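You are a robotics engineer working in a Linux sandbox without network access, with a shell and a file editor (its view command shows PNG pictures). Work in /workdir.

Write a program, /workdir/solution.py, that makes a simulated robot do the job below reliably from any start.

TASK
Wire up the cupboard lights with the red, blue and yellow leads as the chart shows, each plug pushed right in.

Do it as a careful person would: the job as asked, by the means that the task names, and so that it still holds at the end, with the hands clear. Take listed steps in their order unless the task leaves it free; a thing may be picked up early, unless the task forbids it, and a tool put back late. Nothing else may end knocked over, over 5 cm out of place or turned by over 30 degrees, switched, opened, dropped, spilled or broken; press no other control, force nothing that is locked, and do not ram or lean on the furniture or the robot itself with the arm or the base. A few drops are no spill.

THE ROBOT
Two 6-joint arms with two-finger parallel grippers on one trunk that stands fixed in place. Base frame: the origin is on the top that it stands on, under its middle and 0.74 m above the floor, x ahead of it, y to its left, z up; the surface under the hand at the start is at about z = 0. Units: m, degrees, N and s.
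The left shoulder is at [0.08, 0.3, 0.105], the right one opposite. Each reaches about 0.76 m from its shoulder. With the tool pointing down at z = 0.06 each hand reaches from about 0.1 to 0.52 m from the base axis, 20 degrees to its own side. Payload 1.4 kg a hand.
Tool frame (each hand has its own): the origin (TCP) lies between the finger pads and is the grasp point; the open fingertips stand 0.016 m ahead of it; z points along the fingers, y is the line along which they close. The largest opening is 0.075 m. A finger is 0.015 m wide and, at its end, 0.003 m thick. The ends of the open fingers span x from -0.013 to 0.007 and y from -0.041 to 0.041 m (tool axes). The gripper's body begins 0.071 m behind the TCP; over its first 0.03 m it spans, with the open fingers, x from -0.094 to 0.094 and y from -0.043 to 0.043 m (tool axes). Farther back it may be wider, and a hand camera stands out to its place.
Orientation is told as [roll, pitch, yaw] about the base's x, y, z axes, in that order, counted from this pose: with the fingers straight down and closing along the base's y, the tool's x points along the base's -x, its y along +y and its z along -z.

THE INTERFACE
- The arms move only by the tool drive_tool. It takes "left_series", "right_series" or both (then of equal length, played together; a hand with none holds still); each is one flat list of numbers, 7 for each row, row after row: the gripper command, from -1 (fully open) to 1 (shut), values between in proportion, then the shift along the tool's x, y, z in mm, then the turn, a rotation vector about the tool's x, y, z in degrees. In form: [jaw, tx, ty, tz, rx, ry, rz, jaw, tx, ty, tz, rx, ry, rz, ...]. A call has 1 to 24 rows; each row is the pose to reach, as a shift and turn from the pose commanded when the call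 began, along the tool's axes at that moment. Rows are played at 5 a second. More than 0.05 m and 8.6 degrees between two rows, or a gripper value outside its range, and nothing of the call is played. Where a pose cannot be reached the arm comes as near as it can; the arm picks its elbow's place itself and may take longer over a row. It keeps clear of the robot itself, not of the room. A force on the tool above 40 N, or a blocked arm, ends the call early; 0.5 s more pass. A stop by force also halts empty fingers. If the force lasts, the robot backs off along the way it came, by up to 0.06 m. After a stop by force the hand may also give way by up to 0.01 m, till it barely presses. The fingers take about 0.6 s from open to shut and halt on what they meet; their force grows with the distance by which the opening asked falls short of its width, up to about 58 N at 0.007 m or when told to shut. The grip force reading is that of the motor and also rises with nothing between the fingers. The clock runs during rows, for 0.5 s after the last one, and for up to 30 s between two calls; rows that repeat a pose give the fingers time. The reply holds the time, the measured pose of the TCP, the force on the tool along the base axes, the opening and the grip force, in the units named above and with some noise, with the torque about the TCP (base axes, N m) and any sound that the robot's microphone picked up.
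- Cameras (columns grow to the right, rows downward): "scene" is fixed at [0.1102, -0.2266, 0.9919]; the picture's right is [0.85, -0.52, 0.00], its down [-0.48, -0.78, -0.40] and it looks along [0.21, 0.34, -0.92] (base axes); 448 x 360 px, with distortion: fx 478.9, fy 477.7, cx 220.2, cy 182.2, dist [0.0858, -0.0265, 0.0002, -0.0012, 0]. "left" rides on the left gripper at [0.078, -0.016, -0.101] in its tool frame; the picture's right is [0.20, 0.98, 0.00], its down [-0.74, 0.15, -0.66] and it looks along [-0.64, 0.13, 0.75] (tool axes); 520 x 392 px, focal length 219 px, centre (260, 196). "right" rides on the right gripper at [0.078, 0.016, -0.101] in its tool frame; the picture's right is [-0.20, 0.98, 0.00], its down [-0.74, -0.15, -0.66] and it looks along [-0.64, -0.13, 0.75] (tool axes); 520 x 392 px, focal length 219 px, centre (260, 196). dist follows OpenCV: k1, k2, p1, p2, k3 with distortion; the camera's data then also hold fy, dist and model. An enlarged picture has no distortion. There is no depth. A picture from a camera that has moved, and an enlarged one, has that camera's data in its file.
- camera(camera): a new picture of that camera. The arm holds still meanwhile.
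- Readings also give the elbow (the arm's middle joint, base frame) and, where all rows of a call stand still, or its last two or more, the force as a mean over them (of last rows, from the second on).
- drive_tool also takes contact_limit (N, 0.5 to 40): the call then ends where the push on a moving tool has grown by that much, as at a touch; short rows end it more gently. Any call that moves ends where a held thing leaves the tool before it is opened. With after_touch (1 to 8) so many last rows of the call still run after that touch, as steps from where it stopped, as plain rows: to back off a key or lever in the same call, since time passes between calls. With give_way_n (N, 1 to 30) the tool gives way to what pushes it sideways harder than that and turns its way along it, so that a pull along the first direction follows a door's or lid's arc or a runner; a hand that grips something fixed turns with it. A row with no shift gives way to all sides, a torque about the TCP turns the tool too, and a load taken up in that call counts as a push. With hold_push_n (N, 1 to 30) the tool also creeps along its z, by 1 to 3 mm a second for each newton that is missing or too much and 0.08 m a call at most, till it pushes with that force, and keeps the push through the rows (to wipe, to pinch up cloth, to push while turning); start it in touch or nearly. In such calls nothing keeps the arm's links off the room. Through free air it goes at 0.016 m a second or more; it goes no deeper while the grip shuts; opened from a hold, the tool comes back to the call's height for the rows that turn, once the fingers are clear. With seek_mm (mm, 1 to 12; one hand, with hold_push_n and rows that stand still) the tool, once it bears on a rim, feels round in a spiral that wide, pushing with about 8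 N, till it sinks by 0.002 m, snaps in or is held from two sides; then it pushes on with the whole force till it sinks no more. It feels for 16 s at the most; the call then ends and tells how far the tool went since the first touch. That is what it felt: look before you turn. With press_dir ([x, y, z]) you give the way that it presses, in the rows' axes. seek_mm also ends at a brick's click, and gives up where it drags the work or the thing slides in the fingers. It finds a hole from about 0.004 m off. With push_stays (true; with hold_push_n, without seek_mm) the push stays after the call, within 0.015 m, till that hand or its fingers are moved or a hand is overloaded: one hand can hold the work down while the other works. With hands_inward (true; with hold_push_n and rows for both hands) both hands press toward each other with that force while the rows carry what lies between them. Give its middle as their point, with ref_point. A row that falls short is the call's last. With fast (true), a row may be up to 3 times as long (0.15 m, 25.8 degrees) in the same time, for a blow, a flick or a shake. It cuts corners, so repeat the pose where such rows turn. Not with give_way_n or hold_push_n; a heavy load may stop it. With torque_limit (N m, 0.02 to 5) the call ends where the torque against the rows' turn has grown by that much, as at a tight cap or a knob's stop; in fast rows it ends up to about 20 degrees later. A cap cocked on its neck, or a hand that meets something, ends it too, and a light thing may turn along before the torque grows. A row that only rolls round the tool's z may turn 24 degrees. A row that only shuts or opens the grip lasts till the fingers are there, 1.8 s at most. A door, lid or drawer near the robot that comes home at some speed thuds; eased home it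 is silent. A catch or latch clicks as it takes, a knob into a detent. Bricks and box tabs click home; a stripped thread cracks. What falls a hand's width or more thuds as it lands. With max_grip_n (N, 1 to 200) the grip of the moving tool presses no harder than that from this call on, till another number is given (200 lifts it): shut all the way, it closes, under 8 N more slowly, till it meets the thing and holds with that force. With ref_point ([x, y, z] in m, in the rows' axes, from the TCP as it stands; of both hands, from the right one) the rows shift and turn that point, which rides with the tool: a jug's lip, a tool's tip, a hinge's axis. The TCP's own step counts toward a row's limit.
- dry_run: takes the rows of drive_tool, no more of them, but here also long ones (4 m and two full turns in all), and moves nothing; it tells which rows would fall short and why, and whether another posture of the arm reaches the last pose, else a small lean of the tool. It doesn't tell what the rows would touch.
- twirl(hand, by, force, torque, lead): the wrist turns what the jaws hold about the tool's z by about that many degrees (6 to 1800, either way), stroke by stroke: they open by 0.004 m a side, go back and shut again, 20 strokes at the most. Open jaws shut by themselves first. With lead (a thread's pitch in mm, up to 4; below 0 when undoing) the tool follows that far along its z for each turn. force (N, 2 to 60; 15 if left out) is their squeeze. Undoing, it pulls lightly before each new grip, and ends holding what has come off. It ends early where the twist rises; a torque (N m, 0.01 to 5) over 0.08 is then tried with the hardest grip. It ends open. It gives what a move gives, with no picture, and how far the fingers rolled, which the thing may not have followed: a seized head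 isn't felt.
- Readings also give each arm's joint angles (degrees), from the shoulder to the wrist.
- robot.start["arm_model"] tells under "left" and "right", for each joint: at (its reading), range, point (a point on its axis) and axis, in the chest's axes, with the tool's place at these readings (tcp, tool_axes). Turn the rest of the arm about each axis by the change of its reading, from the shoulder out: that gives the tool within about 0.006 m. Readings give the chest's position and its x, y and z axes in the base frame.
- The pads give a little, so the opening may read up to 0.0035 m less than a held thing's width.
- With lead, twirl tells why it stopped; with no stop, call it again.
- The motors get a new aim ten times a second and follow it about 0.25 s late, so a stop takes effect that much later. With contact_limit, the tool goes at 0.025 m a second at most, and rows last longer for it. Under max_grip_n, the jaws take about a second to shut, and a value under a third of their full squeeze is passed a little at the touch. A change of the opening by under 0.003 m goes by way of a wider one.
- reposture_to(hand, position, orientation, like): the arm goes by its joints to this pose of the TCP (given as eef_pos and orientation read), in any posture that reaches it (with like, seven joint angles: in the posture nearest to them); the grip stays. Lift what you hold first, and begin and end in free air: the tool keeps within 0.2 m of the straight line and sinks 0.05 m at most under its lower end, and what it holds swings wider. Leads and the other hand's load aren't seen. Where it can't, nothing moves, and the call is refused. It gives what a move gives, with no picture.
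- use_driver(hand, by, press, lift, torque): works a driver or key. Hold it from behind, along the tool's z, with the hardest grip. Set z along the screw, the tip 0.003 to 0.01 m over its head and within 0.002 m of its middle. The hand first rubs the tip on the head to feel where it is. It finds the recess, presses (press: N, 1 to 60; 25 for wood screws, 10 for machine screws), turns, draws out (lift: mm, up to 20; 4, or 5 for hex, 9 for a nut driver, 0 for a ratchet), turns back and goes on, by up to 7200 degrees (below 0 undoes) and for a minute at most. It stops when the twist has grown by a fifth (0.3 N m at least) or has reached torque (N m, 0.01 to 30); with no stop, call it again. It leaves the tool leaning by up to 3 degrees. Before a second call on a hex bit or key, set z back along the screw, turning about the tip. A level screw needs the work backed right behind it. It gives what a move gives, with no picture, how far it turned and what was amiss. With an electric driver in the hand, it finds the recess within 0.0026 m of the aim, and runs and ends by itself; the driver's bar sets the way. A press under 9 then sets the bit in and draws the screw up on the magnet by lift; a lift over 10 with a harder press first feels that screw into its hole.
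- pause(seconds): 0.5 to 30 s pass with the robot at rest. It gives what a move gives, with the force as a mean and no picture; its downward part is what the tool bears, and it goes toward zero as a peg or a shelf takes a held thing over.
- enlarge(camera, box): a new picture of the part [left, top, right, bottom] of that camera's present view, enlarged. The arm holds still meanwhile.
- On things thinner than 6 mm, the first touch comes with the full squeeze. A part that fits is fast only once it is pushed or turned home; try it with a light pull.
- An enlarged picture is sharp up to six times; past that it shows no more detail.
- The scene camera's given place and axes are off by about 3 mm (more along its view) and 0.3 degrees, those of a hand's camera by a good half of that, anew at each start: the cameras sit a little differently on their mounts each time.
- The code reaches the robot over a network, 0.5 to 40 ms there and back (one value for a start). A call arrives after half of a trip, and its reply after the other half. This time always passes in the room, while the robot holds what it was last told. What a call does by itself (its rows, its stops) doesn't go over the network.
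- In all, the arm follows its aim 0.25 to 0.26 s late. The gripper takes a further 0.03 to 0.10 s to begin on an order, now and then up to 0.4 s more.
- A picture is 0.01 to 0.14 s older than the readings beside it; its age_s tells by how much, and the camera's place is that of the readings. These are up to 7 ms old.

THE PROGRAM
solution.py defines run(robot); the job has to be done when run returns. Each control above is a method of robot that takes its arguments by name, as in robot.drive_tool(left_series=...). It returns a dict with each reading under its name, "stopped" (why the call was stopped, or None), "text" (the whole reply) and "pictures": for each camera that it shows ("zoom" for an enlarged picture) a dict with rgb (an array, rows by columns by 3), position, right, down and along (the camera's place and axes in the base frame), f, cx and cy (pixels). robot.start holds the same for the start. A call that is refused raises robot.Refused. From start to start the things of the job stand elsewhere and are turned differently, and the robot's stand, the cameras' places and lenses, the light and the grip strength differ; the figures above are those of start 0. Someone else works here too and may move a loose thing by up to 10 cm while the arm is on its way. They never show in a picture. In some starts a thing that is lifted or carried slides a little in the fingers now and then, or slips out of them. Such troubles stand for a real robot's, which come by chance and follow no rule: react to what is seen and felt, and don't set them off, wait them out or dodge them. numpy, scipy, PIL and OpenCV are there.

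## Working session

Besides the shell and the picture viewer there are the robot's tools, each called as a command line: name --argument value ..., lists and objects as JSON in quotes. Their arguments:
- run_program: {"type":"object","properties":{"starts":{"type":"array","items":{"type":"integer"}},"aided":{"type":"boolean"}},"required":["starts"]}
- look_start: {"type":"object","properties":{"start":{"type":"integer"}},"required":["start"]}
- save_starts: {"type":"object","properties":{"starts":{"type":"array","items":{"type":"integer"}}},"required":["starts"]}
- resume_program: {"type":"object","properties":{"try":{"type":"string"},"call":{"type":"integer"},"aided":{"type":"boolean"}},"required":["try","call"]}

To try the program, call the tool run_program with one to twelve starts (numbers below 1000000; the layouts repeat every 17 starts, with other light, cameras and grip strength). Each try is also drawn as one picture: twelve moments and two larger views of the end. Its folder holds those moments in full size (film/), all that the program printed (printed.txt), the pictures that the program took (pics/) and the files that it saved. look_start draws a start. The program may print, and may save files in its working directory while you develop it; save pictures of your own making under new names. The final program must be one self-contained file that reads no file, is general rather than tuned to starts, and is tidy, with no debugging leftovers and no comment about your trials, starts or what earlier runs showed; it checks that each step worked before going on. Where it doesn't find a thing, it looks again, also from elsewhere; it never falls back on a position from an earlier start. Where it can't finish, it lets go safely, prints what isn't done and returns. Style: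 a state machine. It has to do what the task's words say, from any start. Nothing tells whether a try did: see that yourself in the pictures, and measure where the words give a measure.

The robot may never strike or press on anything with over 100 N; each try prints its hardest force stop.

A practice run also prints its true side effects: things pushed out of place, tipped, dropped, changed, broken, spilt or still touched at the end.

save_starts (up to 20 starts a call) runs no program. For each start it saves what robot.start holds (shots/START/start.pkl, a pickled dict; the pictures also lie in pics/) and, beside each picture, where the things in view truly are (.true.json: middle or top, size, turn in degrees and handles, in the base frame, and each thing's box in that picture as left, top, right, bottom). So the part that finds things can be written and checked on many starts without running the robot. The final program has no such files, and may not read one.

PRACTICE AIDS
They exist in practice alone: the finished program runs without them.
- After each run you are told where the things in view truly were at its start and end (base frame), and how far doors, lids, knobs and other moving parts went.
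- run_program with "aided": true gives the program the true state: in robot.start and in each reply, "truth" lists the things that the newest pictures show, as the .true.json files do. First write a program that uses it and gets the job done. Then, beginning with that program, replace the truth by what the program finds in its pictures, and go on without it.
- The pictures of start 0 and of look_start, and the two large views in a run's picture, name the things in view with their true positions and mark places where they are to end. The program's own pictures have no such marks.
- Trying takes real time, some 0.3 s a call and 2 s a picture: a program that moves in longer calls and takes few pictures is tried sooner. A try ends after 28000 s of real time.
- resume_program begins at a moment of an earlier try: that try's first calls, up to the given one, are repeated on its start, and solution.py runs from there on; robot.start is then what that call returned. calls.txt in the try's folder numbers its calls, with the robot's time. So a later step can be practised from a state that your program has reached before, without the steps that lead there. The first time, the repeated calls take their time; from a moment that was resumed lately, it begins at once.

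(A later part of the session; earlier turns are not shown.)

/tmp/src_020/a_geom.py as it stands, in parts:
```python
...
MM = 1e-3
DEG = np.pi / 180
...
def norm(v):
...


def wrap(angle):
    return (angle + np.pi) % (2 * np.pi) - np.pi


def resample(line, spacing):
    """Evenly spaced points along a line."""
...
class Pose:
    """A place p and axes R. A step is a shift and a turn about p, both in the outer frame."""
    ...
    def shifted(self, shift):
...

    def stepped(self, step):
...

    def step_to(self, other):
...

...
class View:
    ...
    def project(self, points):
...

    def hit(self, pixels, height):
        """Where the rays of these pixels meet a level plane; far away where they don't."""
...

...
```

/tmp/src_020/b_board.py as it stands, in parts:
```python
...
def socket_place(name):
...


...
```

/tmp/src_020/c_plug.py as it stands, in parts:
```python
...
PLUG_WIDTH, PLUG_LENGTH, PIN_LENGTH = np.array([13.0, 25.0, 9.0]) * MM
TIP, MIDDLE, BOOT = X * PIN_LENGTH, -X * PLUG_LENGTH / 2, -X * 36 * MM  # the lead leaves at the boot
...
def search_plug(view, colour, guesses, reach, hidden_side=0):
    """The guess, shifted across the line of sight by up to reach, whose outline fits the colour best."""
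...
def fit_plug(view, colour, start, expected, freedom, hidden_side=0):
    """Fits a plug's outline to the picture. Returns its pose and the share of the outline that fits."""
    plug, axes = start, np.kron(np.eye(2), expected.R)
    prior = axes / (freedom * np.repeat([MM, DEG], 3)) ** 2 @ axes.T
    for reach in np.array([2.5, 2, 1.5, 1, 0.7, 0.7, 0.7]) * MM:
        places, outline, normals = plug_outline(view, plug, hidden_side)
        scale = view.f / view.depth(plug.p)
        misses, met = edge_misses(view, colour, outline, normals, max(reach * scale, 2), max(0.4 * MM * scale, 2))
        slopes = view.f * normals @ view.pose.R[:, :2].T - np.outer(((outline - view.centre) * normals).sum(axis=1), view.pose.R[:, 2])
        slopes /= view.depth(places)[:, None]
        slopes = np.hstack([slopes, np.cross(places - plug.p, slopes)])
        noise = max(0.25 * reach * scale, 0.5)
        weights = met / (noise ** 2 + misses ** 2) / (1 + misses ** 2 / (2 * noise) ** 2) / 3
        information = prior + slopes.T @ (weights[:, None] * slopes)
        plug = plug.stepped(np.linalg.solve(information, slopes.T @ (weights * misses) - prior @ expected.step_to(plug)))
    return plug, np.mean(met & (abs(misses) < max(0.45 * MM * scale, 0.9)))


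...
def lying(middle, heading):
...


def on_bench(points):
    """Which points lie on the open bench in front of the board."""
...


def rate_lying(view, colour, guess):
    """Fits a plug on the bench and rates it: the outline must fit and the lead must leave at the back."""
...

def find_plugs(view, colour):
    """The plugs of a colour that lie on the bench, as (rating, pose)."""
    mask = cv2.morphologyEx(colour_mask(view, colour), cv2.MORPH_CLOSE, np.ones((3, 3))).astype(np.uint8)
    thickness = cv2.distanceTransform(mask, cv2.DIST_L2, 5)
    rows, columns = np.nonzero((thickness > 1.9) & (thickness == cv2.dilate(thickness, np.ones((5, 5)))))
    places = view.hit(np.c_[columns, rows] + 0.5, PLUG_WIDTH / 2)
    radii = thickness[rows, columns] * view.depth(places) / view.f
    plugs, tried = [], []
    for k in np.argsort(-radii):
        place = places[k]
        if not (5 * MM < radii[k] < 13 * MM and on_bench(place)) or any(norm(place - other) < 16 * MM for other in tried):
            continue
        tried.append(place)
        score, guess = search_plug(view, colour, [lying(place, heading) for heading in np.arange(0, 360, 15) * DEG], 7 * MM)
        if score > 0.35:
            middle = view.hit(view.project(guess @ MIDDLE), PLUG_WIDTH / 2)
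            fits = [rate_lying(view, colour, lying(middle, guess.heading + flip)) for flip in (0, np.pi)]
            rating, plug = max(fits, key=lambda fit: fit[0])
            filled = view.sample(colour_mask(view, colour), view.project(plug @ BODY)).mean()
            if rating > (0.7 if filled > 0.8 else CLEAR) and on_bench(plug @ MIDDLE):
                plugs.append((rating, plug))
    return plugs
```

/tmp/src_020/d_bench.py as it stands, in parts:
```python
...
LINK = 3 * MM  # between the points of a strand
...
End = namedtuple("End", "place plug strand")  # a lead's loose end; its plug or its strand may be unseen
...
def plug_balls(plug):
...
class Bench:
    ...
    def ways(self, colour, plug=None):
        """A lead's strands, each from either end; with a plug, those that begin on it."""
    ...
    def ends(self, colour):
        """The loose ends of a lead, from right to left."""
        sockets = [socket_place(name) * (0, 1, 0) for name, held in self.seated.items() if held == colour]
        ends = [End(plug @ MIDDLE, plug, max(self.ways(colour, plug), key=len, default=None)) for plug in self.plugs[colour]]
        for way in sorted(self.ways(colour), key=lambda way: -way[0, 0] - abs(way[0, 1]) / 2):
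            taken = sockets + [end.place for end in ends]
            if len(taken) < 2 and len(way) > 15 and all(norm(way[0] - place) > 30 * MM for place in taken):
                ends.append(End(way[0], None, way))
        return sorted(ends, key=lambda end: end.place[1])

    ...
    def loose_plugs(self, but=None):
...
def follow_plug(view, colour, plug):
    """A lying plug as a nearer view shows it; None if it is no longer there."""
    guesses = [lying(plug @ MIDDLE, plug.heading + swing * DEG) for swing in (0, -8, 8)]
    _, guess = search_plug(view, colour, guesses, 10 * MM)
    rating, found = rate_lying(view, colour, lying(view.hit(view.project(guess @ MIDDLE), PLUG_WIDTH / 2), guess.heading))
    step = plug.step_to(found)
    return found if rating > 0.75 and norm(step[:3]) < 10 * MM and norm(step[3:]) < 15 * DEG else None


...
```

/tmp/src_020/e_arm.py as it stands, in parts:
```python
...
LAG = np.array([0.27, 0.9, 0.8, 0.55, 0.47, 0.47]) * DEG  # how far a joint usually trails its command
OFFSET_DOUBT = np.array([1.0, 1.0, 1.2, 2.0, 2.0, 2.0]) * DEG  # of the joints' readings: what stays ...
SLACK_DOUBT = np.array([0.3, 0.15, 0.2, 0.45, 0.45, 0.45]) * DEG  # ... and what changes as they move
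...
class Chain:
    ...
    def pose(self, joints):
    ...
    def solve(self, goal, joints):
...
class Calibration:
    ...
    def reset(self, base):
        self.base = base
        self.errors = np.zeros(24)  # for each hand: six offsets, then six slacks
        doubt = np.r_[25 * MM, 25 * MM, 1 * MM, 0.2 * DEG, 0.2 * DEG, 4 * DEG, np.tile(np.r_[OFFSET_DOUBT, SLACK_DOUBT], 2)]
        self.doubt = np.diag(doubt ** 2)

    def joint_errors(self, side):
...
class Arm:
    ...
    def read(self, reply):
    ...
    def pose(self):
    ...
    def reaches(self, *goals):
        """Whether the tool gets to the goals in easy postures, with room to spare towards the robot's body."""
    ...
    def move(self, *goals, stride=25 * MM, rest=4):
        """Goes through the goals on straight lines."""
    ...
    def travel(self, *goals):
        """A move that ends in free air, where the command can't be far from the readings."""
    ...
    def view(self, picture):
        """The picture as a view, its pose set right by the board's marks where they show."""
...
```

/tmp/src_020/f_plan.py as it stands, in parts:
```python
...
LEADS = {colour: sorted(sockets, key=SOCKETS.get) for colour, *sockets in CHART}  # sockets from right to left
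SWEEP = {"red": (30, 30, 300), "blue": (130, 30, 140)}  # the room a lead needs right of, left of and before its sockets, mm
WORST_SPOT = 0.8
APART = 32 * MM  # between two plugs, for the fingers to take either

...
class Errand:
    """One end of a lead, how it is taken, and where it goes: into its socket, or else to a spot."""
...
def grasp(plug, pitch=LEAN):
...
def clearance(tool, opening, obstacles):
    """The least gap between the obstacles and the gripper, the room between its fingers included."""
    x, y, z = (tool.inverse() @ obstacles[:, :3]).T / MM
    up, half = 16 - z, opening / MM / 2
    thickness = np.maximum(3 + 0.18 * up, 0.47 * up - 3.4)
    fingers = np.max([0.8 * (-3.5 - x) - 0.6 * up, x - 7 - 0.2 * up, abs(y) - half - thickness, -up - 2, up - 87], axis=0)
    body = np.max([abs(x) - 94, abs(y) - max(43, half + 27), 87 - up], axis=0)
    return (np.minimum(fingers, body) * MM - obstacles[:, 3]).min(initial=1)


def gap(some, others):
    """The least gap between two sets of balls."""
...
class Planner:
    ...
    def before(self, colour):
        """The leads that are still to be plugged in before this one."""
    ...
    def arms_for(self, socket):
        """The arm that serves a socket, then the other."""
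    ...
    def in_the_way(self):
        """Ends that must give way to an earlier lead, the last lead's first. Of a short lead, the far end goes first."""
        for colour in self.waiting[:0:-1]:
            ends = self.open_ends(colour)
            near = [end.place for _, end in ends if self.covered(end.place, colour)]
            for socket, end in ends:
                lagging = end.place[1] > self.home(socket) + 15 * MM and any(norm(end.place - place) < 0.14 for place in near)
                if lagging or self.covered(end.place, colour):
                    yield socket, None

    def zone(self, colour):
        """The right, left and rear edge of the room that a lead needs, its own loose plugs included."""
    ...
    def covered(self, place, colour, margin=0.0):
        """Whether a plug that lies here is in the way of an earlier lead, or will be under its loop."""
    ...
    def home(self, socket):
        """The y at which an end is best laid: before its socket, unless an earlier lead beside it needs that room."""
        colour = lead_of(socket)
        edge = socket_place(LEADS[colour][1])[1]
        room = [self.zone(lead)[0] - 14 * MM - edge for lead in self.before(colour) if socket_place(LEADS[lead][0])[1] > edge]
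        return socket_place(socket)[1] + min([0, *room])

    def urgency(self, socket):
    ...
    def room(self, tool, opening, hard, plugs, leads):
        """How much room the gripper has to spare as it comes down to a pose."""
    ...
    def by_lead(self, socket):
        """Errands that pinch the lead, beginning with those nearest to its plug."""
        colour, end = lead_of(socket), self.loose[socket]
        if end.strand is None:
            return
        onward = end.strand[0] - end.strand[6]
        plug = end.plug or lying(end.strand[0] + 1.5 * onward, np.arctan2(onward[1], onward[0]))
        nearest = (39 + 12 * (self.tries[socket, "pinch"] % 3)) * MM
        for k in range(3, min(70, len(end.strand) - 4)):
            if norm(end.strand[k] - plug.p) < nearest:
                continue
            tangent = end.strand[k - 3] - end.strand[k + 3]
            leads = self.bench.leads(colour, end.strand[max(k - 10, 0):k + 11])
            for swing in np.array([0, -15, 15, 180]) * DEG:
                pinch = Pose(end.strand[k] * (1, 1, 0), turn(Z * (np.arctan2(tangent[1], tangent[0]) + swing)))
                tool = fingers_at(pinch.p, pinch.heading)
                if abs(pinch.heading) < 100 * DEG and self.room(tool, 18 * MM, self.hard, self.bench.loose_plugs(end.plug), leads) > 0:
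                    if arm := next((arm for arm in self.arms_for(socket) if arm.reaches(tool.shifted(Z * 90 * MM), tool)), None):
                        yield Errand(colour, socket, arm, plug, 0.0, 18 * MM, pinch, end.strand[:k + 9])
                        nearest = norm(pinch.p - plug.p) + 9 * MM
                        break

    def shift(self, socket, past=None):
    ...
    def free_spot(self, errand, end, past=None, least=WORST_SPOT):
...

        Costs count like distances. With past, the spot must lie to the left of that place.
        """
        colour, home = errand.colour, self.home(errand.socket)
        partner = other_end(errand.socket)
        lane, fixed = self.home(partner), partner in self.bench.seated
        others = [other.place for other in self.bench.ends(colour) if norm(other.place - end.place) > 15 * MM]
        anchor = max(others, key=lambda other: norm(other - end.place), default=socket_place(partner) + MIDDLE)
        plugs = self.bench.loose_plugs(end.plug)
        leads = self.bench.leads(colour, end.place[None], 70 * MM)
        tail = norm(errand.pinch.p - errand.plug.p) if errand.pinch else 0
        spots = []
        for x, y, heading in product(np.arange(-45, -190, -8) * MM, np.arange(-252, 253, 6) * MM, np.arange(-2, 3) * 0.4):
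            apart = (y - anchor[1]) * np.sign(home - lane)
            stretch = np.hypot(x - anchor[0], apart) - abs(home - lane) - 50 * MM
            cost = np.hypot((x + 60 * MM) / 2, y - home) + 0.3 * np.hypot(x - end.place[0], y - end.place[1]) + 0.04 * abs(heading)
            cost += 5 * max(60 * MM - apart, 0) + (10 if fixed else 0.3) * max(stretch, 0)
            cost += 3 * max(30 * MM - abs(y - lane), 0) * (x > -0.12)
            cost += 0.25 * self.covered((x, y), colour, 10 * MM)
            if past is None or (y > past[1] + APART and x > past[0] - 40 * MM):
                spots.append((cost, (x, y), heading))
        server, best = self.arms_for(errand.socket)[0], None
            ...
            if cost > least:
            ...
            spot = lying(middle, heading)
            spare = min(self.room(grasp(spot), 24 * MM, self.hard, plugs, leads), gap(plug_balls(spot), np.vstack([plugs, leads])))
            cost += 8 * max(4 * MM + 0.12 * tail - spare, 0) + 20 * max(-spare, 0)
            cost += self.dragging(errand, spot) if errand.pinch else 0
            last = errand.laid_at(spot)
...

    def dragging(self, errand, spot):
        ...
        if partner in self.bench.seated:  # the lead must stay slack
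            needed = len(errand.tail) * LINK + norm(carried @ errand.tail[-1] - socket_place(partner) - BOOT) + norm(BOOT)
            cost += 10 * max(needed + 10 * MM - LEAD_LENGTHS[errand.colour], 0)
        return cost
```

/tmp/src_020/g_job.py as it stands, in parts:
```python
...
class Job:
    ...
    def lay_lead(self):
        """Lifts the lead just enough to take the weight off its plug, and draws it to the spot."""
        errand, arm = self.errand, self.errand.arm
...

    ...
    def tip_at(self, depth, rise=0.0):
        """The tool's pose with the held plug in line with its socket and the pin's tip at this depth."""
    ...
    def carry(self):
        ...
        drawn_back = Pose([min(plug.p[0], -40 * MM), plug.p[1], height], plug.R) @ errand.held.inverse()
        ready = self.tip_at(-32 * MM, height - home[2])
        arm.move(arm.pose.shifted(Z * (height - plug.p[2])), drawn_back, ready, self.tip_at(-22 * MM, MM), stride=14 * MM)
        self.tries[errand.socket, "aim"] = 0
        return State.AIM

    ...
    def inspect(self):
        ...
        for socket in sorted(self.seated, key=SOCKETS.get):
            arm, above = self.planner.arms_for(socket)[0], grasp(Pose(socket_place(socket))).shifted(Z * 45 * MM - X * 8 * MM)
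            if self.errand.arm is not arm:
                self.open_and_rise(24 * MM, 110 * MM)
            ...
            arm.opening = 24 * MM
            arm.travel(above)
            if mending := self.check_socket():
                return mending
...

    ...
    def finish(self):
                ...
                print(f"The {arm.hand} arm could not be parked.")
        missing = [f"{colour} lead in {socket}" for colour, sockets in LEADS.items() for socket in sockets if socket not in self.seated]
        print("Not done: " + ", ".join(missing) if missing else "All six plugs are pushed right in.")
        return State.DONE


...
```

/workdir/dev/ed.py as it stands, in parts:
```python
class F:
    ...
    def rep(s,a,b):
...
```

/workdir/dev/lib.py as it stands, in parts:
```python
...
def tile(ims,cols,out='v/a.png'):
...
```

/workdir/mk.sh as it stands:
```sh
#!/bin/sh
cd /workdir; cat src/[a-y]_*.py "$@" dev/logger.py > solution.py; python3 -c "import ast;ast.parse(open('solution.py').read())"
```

```bash
cd /workdir && cat dev/ed.py && python3 - <<'E'
exec(open('/workdir/dev/ed.py').read())
with F('src/a_geom.py') as f:
    f.rep('''def wrap(angle):
    return (angle + np.pi) % (2 * np.pi) - np.pi


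''','')
with F('src/c_plug.py') as f:
    f.rep('''        slopes = view.f * normals @ view.pose.R[:, :2].T - np.outer(((outline - view.centre) * normals).sum(axis=1), view.pose.R[:, 2])
''','''        off_centre = ((outline - view.centre) * normals).sum(axis=1)
        slopes = np.c_[view.f * normals, -off_centre] @ view.pose.R.T
''')
    f.rep('''        plug = plug.stepped(np.linalg.solve(information, slopes.T @ (weights * misses) - prior @ expected.step_to(plug)))
''','''        gradient = slopes.T @ (weights * misses) - prior @ expected.step_to(plug)
        plug = plug.stepped(np.linalg.solve(information, gradient))
''')
    f.rep('''        place = places[k]
        if not (5 * MM < radii[k] < 13 * MM and on_bench(place)) or any(norm(place - other) < 16 * MM for other in tried):
            continue
        tried.append(place)
        score, guess = search_plug(view, colour, [lying(place, heading) for heading in np.arange(0, 360, 15) * DEG], 7 * MM)
''','''        place = places[k]
        likely = 5 * MM < radii[k] < 13 * MM and on_bench(place)
        if not likely or any(norm(place - other) < 16 * MM for other in tried):
            continue
        tried.append(place)
        guesses = [lying(place, heading) for heading in np.arange(0, 360, 15) * DEG]
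        score, guess = search_plug(view, colour, guesses, 7 * MM)
''')
with F('src/d_bench.py') as f:
    f.rep('''        ends = [End(plug @ MIDDLE, plug, max(self.ways(colour, plug), key=len, default=None)) for plug in self.plugs[colour]]
''','''        ends = [End(plug @ MIDDLE, plug, max(self.ways(colour, plug), key=len, default=None))
                for plug in self.plugs[colour]]
''')
    f.rep('''    rating, found = rate_lying(view, colour, lying(view.hit(view.project(guess @ MIDDLE), PLUG_WIDTH / 2), guess.heading))
''','''    middle = view.hit(view.project(guess @ MIDDLE), PLUG_WIDTH / 2)
    rating, found = rate_lying(view, colour, lying(middle, guess.heading))
''')
with F('src/e_arm.py') as f:
    f.rep('''        doubt = np.r_[25 * MM, 25 * MM, 1 * MM, 0.2 * DEG, 0.2 * DEG, 4 * DEG, np.tile(np.r_[OFFSET_DOUBT, SLACK_DOUBT], 2)]
        self.doubt = np.diag(doubt ** 2)
''','''        self.doubt = np.diag(np.r_[BASE_DOUBT, OFFSET_DOUBT, SLACK_DOUBT, OFFSET_DOUBT, SLACK_DOUBT] ** 2)
''')
    f.rep('''OFFSET_DOUBT = np.array(''','''BASE_DOUBT = np.array([25 * MM, 25 * MM, 1 * MM, 0.2 * DEG, 0.2 * DEG, 4 * DEG])  # of a guess at the board's pose
OFFSET_DOUBT = np.array(''')
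with F('src/f_plan.py') as f:
    f.rep('''SWEEP = {"red": (30, 30, 300), "blue": (130, 30, 140)}  # the room a lead needs right of, left of and before its sockets, mm
WORST_SPOT = 0.8
''','''SWEEP = {"red": (30, 30, 300), "blue": (130, 30, 140)}  # room needed right of, left of and before the sockets, in mm
WORST_SPOT = 0.8  # the highest cost of a spot that is still worth taking an end to
''')
    f.rep('''    fingers = np.max([0.8 * (-3.5 - x) - 0.6 * up, x - 7 - 0.2 * up, abs(y) - half - thickness, -up - 2, up - 87], axis=0)
''','''    faces = [0.8 * (-3.5 - x) - 0.6 * up, x - 7 - 0.2 * up, abs(y) - half - thickness, -up - 2, up - 87]
    fingers = np.max(faces, axis=0)
''')
    f.rep('''"""Ends that must give way to an earlier lead, the last lead's first. Of a short lead, the far end goes first."""''',
          '''"""Ends that must give way to an earlier lead, the last lead's first. A short lead's far end goes too."""''')
    f.rep('''                lagging = end.place[1] > self.home(socket) + 15 * MM and any(norm(end.place - place) < 0.14 for place in near)
                if lagging or self.covered(end.place, colour):
''','''                lagging = end.place[1] > self.home(socket) + 15 * MM
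                tied = any(norm(end.place - place) < 140 * MM for place in near)
                if (lagging and tied) or self.covered(end.place, colour):
''')
    f.rep('''        room = [self.zone(lead)[0] - 14 * MM - edge for lead in self.before(colour) if socket_place(LEADS[lead][0])[1] > edge]
        return socket_place(socket)[1] + min([0, *room])
''','''        beside = [lead for lead in self.before(colour) if socket_place(LEADS[lead][0])[1] > edge]
        return socket_place(socket)[1] + min([0, *(self.zone(lead)[0] - 14 * MM - edge for lead in beside)])
''')
    f.rep('''        nearest = (39 + 12 * (self.tries[socket, "pinch"] % 3)) * MM
''','''        plugs = self.bench.loose_plugs(end.plug)
        nearest = (39 + 12 * (self.tries[socket, "pinch"] % 3)) * MM
''')
    f.rep('''                if abs(pinch.heading) < 100 * DEG and self.room(tool, 18 * MM, self.hard, self.bench.loose_plugs(end.plug), leads) > 0:
                    if arm := next((arm for arm in self.arms_for(socket) if arm.reaches(tool.shifted(Z * 90 * MM), tool)), None):
                        yield Errand(colour, socket, arm, plug, 0.0, 18 * MM, pinch, end.strand[:k + 9])
                        nearest = norm(pinch.p - plug.p) + 9 * MM
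                        break
''','''                if abs(pinch.heading) >= 100 * DEG or self.room(tool, 18 * MM, self.hard, plugs, leads) <= 0:
                    continue
                able = (arm for arm in self.arms_for(socket) if arm.reaches(tool.shifted(Z * 90 * MM), tool))
                if arm := next(able, None):
                    yield Errand(colour, socket, arm, plug, 0.0, 18 * MM, pinch, end.strand[:k + 9])
                    nearest = norm(pinch.p - plug.p) + 9 * MM
                    break
''')
    f.rep('''        for x, y, heading in product(np.arange(-45, -190, -8) * MM, np.arange(-252, 253, 6) * MM, np.arange(-2, 3) * 0.4):
''','''        for x, y, heading in SPOTS:
''')
    f.rep('''APART = 32 * MM''','''SPOTS = list(product(np.arange(-45, -190, -8) * MM, np.arange(-252, 253, 6) * MM, np.arange(-2, 3) * 0.4))
APART = 32 * MM''')
    f.rep('''            cost = np.hypot((x + 60 * MM) / 2, y - home) + 0.3 * np.hypot(x - end.place[0], y - end.place[1]) + 0.04 * abs(heading)
''','''            cost = np.hypot((x + 60 * MM) / 2, y - home) + 0.3 * np.hypot(x - end.place[0], y - end.place[1])
            cost += 0.04 * abs(heading)
''')
    f.rep('''            spare = min(self.room(grasp(spot), 24 * MM, self.hard, plugs, leads), gap(plug_balls(spot), np.vstack([plugs, leads])))
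''','''            spare = min(self.room(grasp(spot), 24 * MM, self.hard, plugs, leads),
                        gap(plug_balls(spot), np.vstack([plugs, leads])))
''')
    f.rep('''            needed = len(errand.tail) * LINK + norm(carried @ errand.tail[-1] - socket_place(partner) - BOOT) + norm(BOOT)
''','''            rest = norm(carried @ errand.tail[-1] - socket_place(partner) - BOOT)
            needed = len(errand.tail) * LINK + rest + norm(BOOT)
''')
with F('src/g_job.py') as f:
    f.rep('''        ready = self.tip_at(-32 * MM, height - home[2])
        arm.move(arm.pose.shifted(Z * (height - plug.p[2])), drawn_back, ready, self.tip_at(-22 * MM, MM), stride=14 * MM)
''','''        lifted, ready = arm.pose.shifted(Z * (height - plug.p[2])), self.tip_at(-32 * MM, height - home[2])
        arm.move(lifted, drawn_back, ready, self.tip_at(-22 * MM, MM), stride=14 * MM)
''')
    f.rep('''            arm, above = self.planner.arms_for(socket)[0], grasp(Pose(socket_place(socket))).shifted(Z * 45 * MM - X * 8 * MM)
''','''            arm = self.planner.arms_for(socket)[0]
''')
    f.rep('''            arm.travel(above)
''','''            arm.travel(grasp(Pose(socket_place(socket))).shifted(Z * 45 * MM - X * 8 * MM))
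''')
    f.rep('''        missing = [f"{colour} lead in {socket}" for colour, sockets in LEADS.items() for socket in sockets if socket not in self.seated]
''','''        missing = [f"{colour} lead in {socket}"
                   for colour, sockets in LEADS.items() for socket in sockets if socket not in self.seated]
''')
    f.rep('''        """Lifts the lead just enough''','''        """Lifts the lead just enough''')
E
awk 'length>120{print FILENAME":"FNR": "$0}' src/*.py; cat dev/replan.py | head -40
```

```text
class F:
    def __init__(s,p): s.p='/workdir/'+p; s.s=open(s.p).read()
    def __enter__(s): return s
    def __exit__(s,t,*a):
        if t is None: open(s.p,'w').write(s.s)
    def rep(s,a,b):
        assert s.s.count(a)==1,(s.s.count(a),a); s.s=s.s.replace(a,b)
    def between(s,a,b,new):
        i=s.s.index(a); j=s.s.index(b,i); s.s=s.s[:i]+new+s.s[j:]
# replan.py [all|pinch] runs...: plans again from the recorded surveys
exec(open('/workdir/dev/lib.py').read())
from multiprocessing import Pool
def benches(run,only):
    R=Run(run); last=0; T=open(R.d+'/trace.txt').read().split('\n')
    for n in R.notes:
        if 'errand' not in n: continue
        lines=[l for l in T if l.split()[:1]==[str(n['call'])] and 'ERRAND' in l]
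        starts=[int(l.split()[0]) for l in T if l.endswith('-> SURVEY') and int(l.split()[0])<n['call']]
        cs=[c for c in R.N if starts[-1]<c<=n['call'] and R.log[c][0]=='camera']
        if only=='pinch' and 'pinch None' in lines[0]: continue
        class Rb:
            start=R.log[0][2]
            @staticmethod
            def dry_run(**k): return dict(text='')
        cal=Calibration(Pose(*R.N[cs[-1]]['base'])); arms=[Arm(Rb,h,cal) for h in HANDS]
        yield n['call'],arms,Bench([R.view(c) for c in cs],n['seated']),n['errand']
def P(p): return '(%d,%d,h%d)'%(*(p.p[:2]/MM),p.heading/DEG) if p else '-'
def work(run):
    out=[]
    for call,arms,B,old in benches(run,sys.argv[1]):
        t=time.time(); e=Planner(arms,B,Counter()).next_errand()
        osp=old and old['spot'] and Pose(*old['spot'])
        same=e and old and norm((e.pinch or e.plug).p-old['src'])<.008 and (bool(osp)==bool(e.spot)) and (not osp or norm(osp.p-e.spot.p)<.009)
        if not same: out.append('%s %d old %s>%s new %s %.1fs'%(run,call,old and np.round(old['src'][:2]/MM),P(osp),e and '%s %s %s pinch %s > %s'%(e.colour,e.socket,P(e.plug),P(e.pinch),P(e.spot)),time.time()-t))
    return out
if __name__=='__main__':
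    with Pool(4) as p:
        for o in p.imap(work,[r.split('/')[-1] for r in sys.argv[2:]]):
            for l in o: print(l)
```

```bash
cd /workdir && head -20 dev/lib.py; ls runs | tail -22; ./mk.sh; time python3 dev/replan.py all runs/020_* 2>&1 | tail -20
```

```text
import glob,pickle,sys,time,json
exec(''.join(open(f).read() for f in sorted(glob.glob('/workdir/src/[a-y]_*.py'))),globals())
np.set_printoptions(precision=2,suppress=True,linewidth=200)
def misses_of(v,c,p,side=0):
    pl,o,n=plug_outline(v,p,side); sc=v.f/v.depth(p.p)*MM
    m,met=edge_misses(v,c,o,n,max(.7*sc,2),max(.4*sc,2)); return o,m/sc,met
def crop_plug(v,c,p,text='',side=0,size=400,half=26):
    sc=v.f/v.depth(p.p)*MM; px=v.project(p@(-X*.017)); K=size/(2*half*sc); h=size/2
    im=cv2.warpAffine(v.rgb.astype(np.uint8),np.array([[K,0,h-K*(px[0]-.5)],[0,K,h-K*(px[1]-.5)]]),(size,size),flags=cv2.INTER_CUBIC)
    o,m,met=misses_of(v,c,p,side)
    for q,k in zip(o,met): cv2.circle(im,tuple(np.round(((q-px)*K+h)*16).astype(int)),10,(0,255,0) if k else (255,0,255),-1,cv2.LINE_AA,4)
    cv2.drawMarker(im,tuple(np.round((v.project(p@(X*PIN_LENGTH))-px)*K+h).astype(int)),(0,255,255),cv2.MARKER_CROSS,6)
    return label(im,text)
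def draw_plug(im,view,plug,k=1,col=(0,255,0)):
    pl,o,n=plug_outline(view,plug)
    for p in o[::2]: cv2.circle(im,tuple(np.round((p*k-.5)*16).astype(int)),8,col,-1,cv2.LINE_AA,4)
    p=view.project(plug@(X*PIN_LENGTH)); cv2.drawMarker(im,tuple(np.round(p*k-.5).astype(int)),(0,255,255),cv2.MARKER_CROSS,6)
def tile(ims,cols,out='v/a.png'):
    ims=list(ims)
    while len(ims)%cols: ims.append(ims[0]*0)
018_start80
018_start81
019_start53
019_start55
019_start69
019_start72
019_start82
019_start83
019_start84
019_start86
019_start89
019_start94
019_start95
019_start98
020_start102
020_start103
020_start105
020_start106
020_start107
020_start111
020_start112
020_start115
020_start102 389 old [-153.  243.]>(-48,234,h0) new yellow light A IN (-112,251,h13) pinch - > - 0.0s
020_start103 256 old [ -91. -240.]>(-180,-123,h45) new yellow light B LINK (29,-276,h-1) pinch (-91,-239,h-75) > (-145,-217,h22) 5.6s
020_start105 263 old [ -73. -151.]>(-48,-144,h0) new blue switch OUT (-22,-159,h-9) pinch - > - 0.0s
020_start107 148 old [-127.  -47.]>(-56,-78,h0) new red switch IN (-126,-47,h-37) pinch - > - 0.0s
020_start107 478 old [-159.  249.]>(-48,234,h0) new yellow light A IN (-118,257,h14) pinch - > - 0.0s
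020_start111 614 old [-136.   70.]>(-48,84,h0) new red driver OUT (-136,70,h34) pinch - > - 0.0s
020_start115 364 old [-150. -243.]>(-96,-240,h0) new yellow light B LINK (-102,-264,h-23) pinch (-139,-249,h-10) > (-96,-240,h0) 0.7s
020_start115 471 old [-91. 219.]>(-48,234,h0) new yellow light A IN (-50,250,h37) pinch (-82,226,h22) > (-48,234,h0) 0.5s
real	0m59.192s
user	1m53.492s
sys	0m0.725s
```

```bash
cd /workdir && cat src/[a-y]_*.py > solution.py && python3 -c "
import ast;ast.parse(open('solution.py').read())
exec(open('solution.py').read())" && wc -l solution.py && grep -n -i -E "open\(|pickle|truth|start ?[0-9]|trial" solution.py; md5sum solution.py; cp solution.py /tmp/final_021.py
```

```text
1578 solution.py
992f01184d2b191ac8be77b8bb9b5504  solution.py
```

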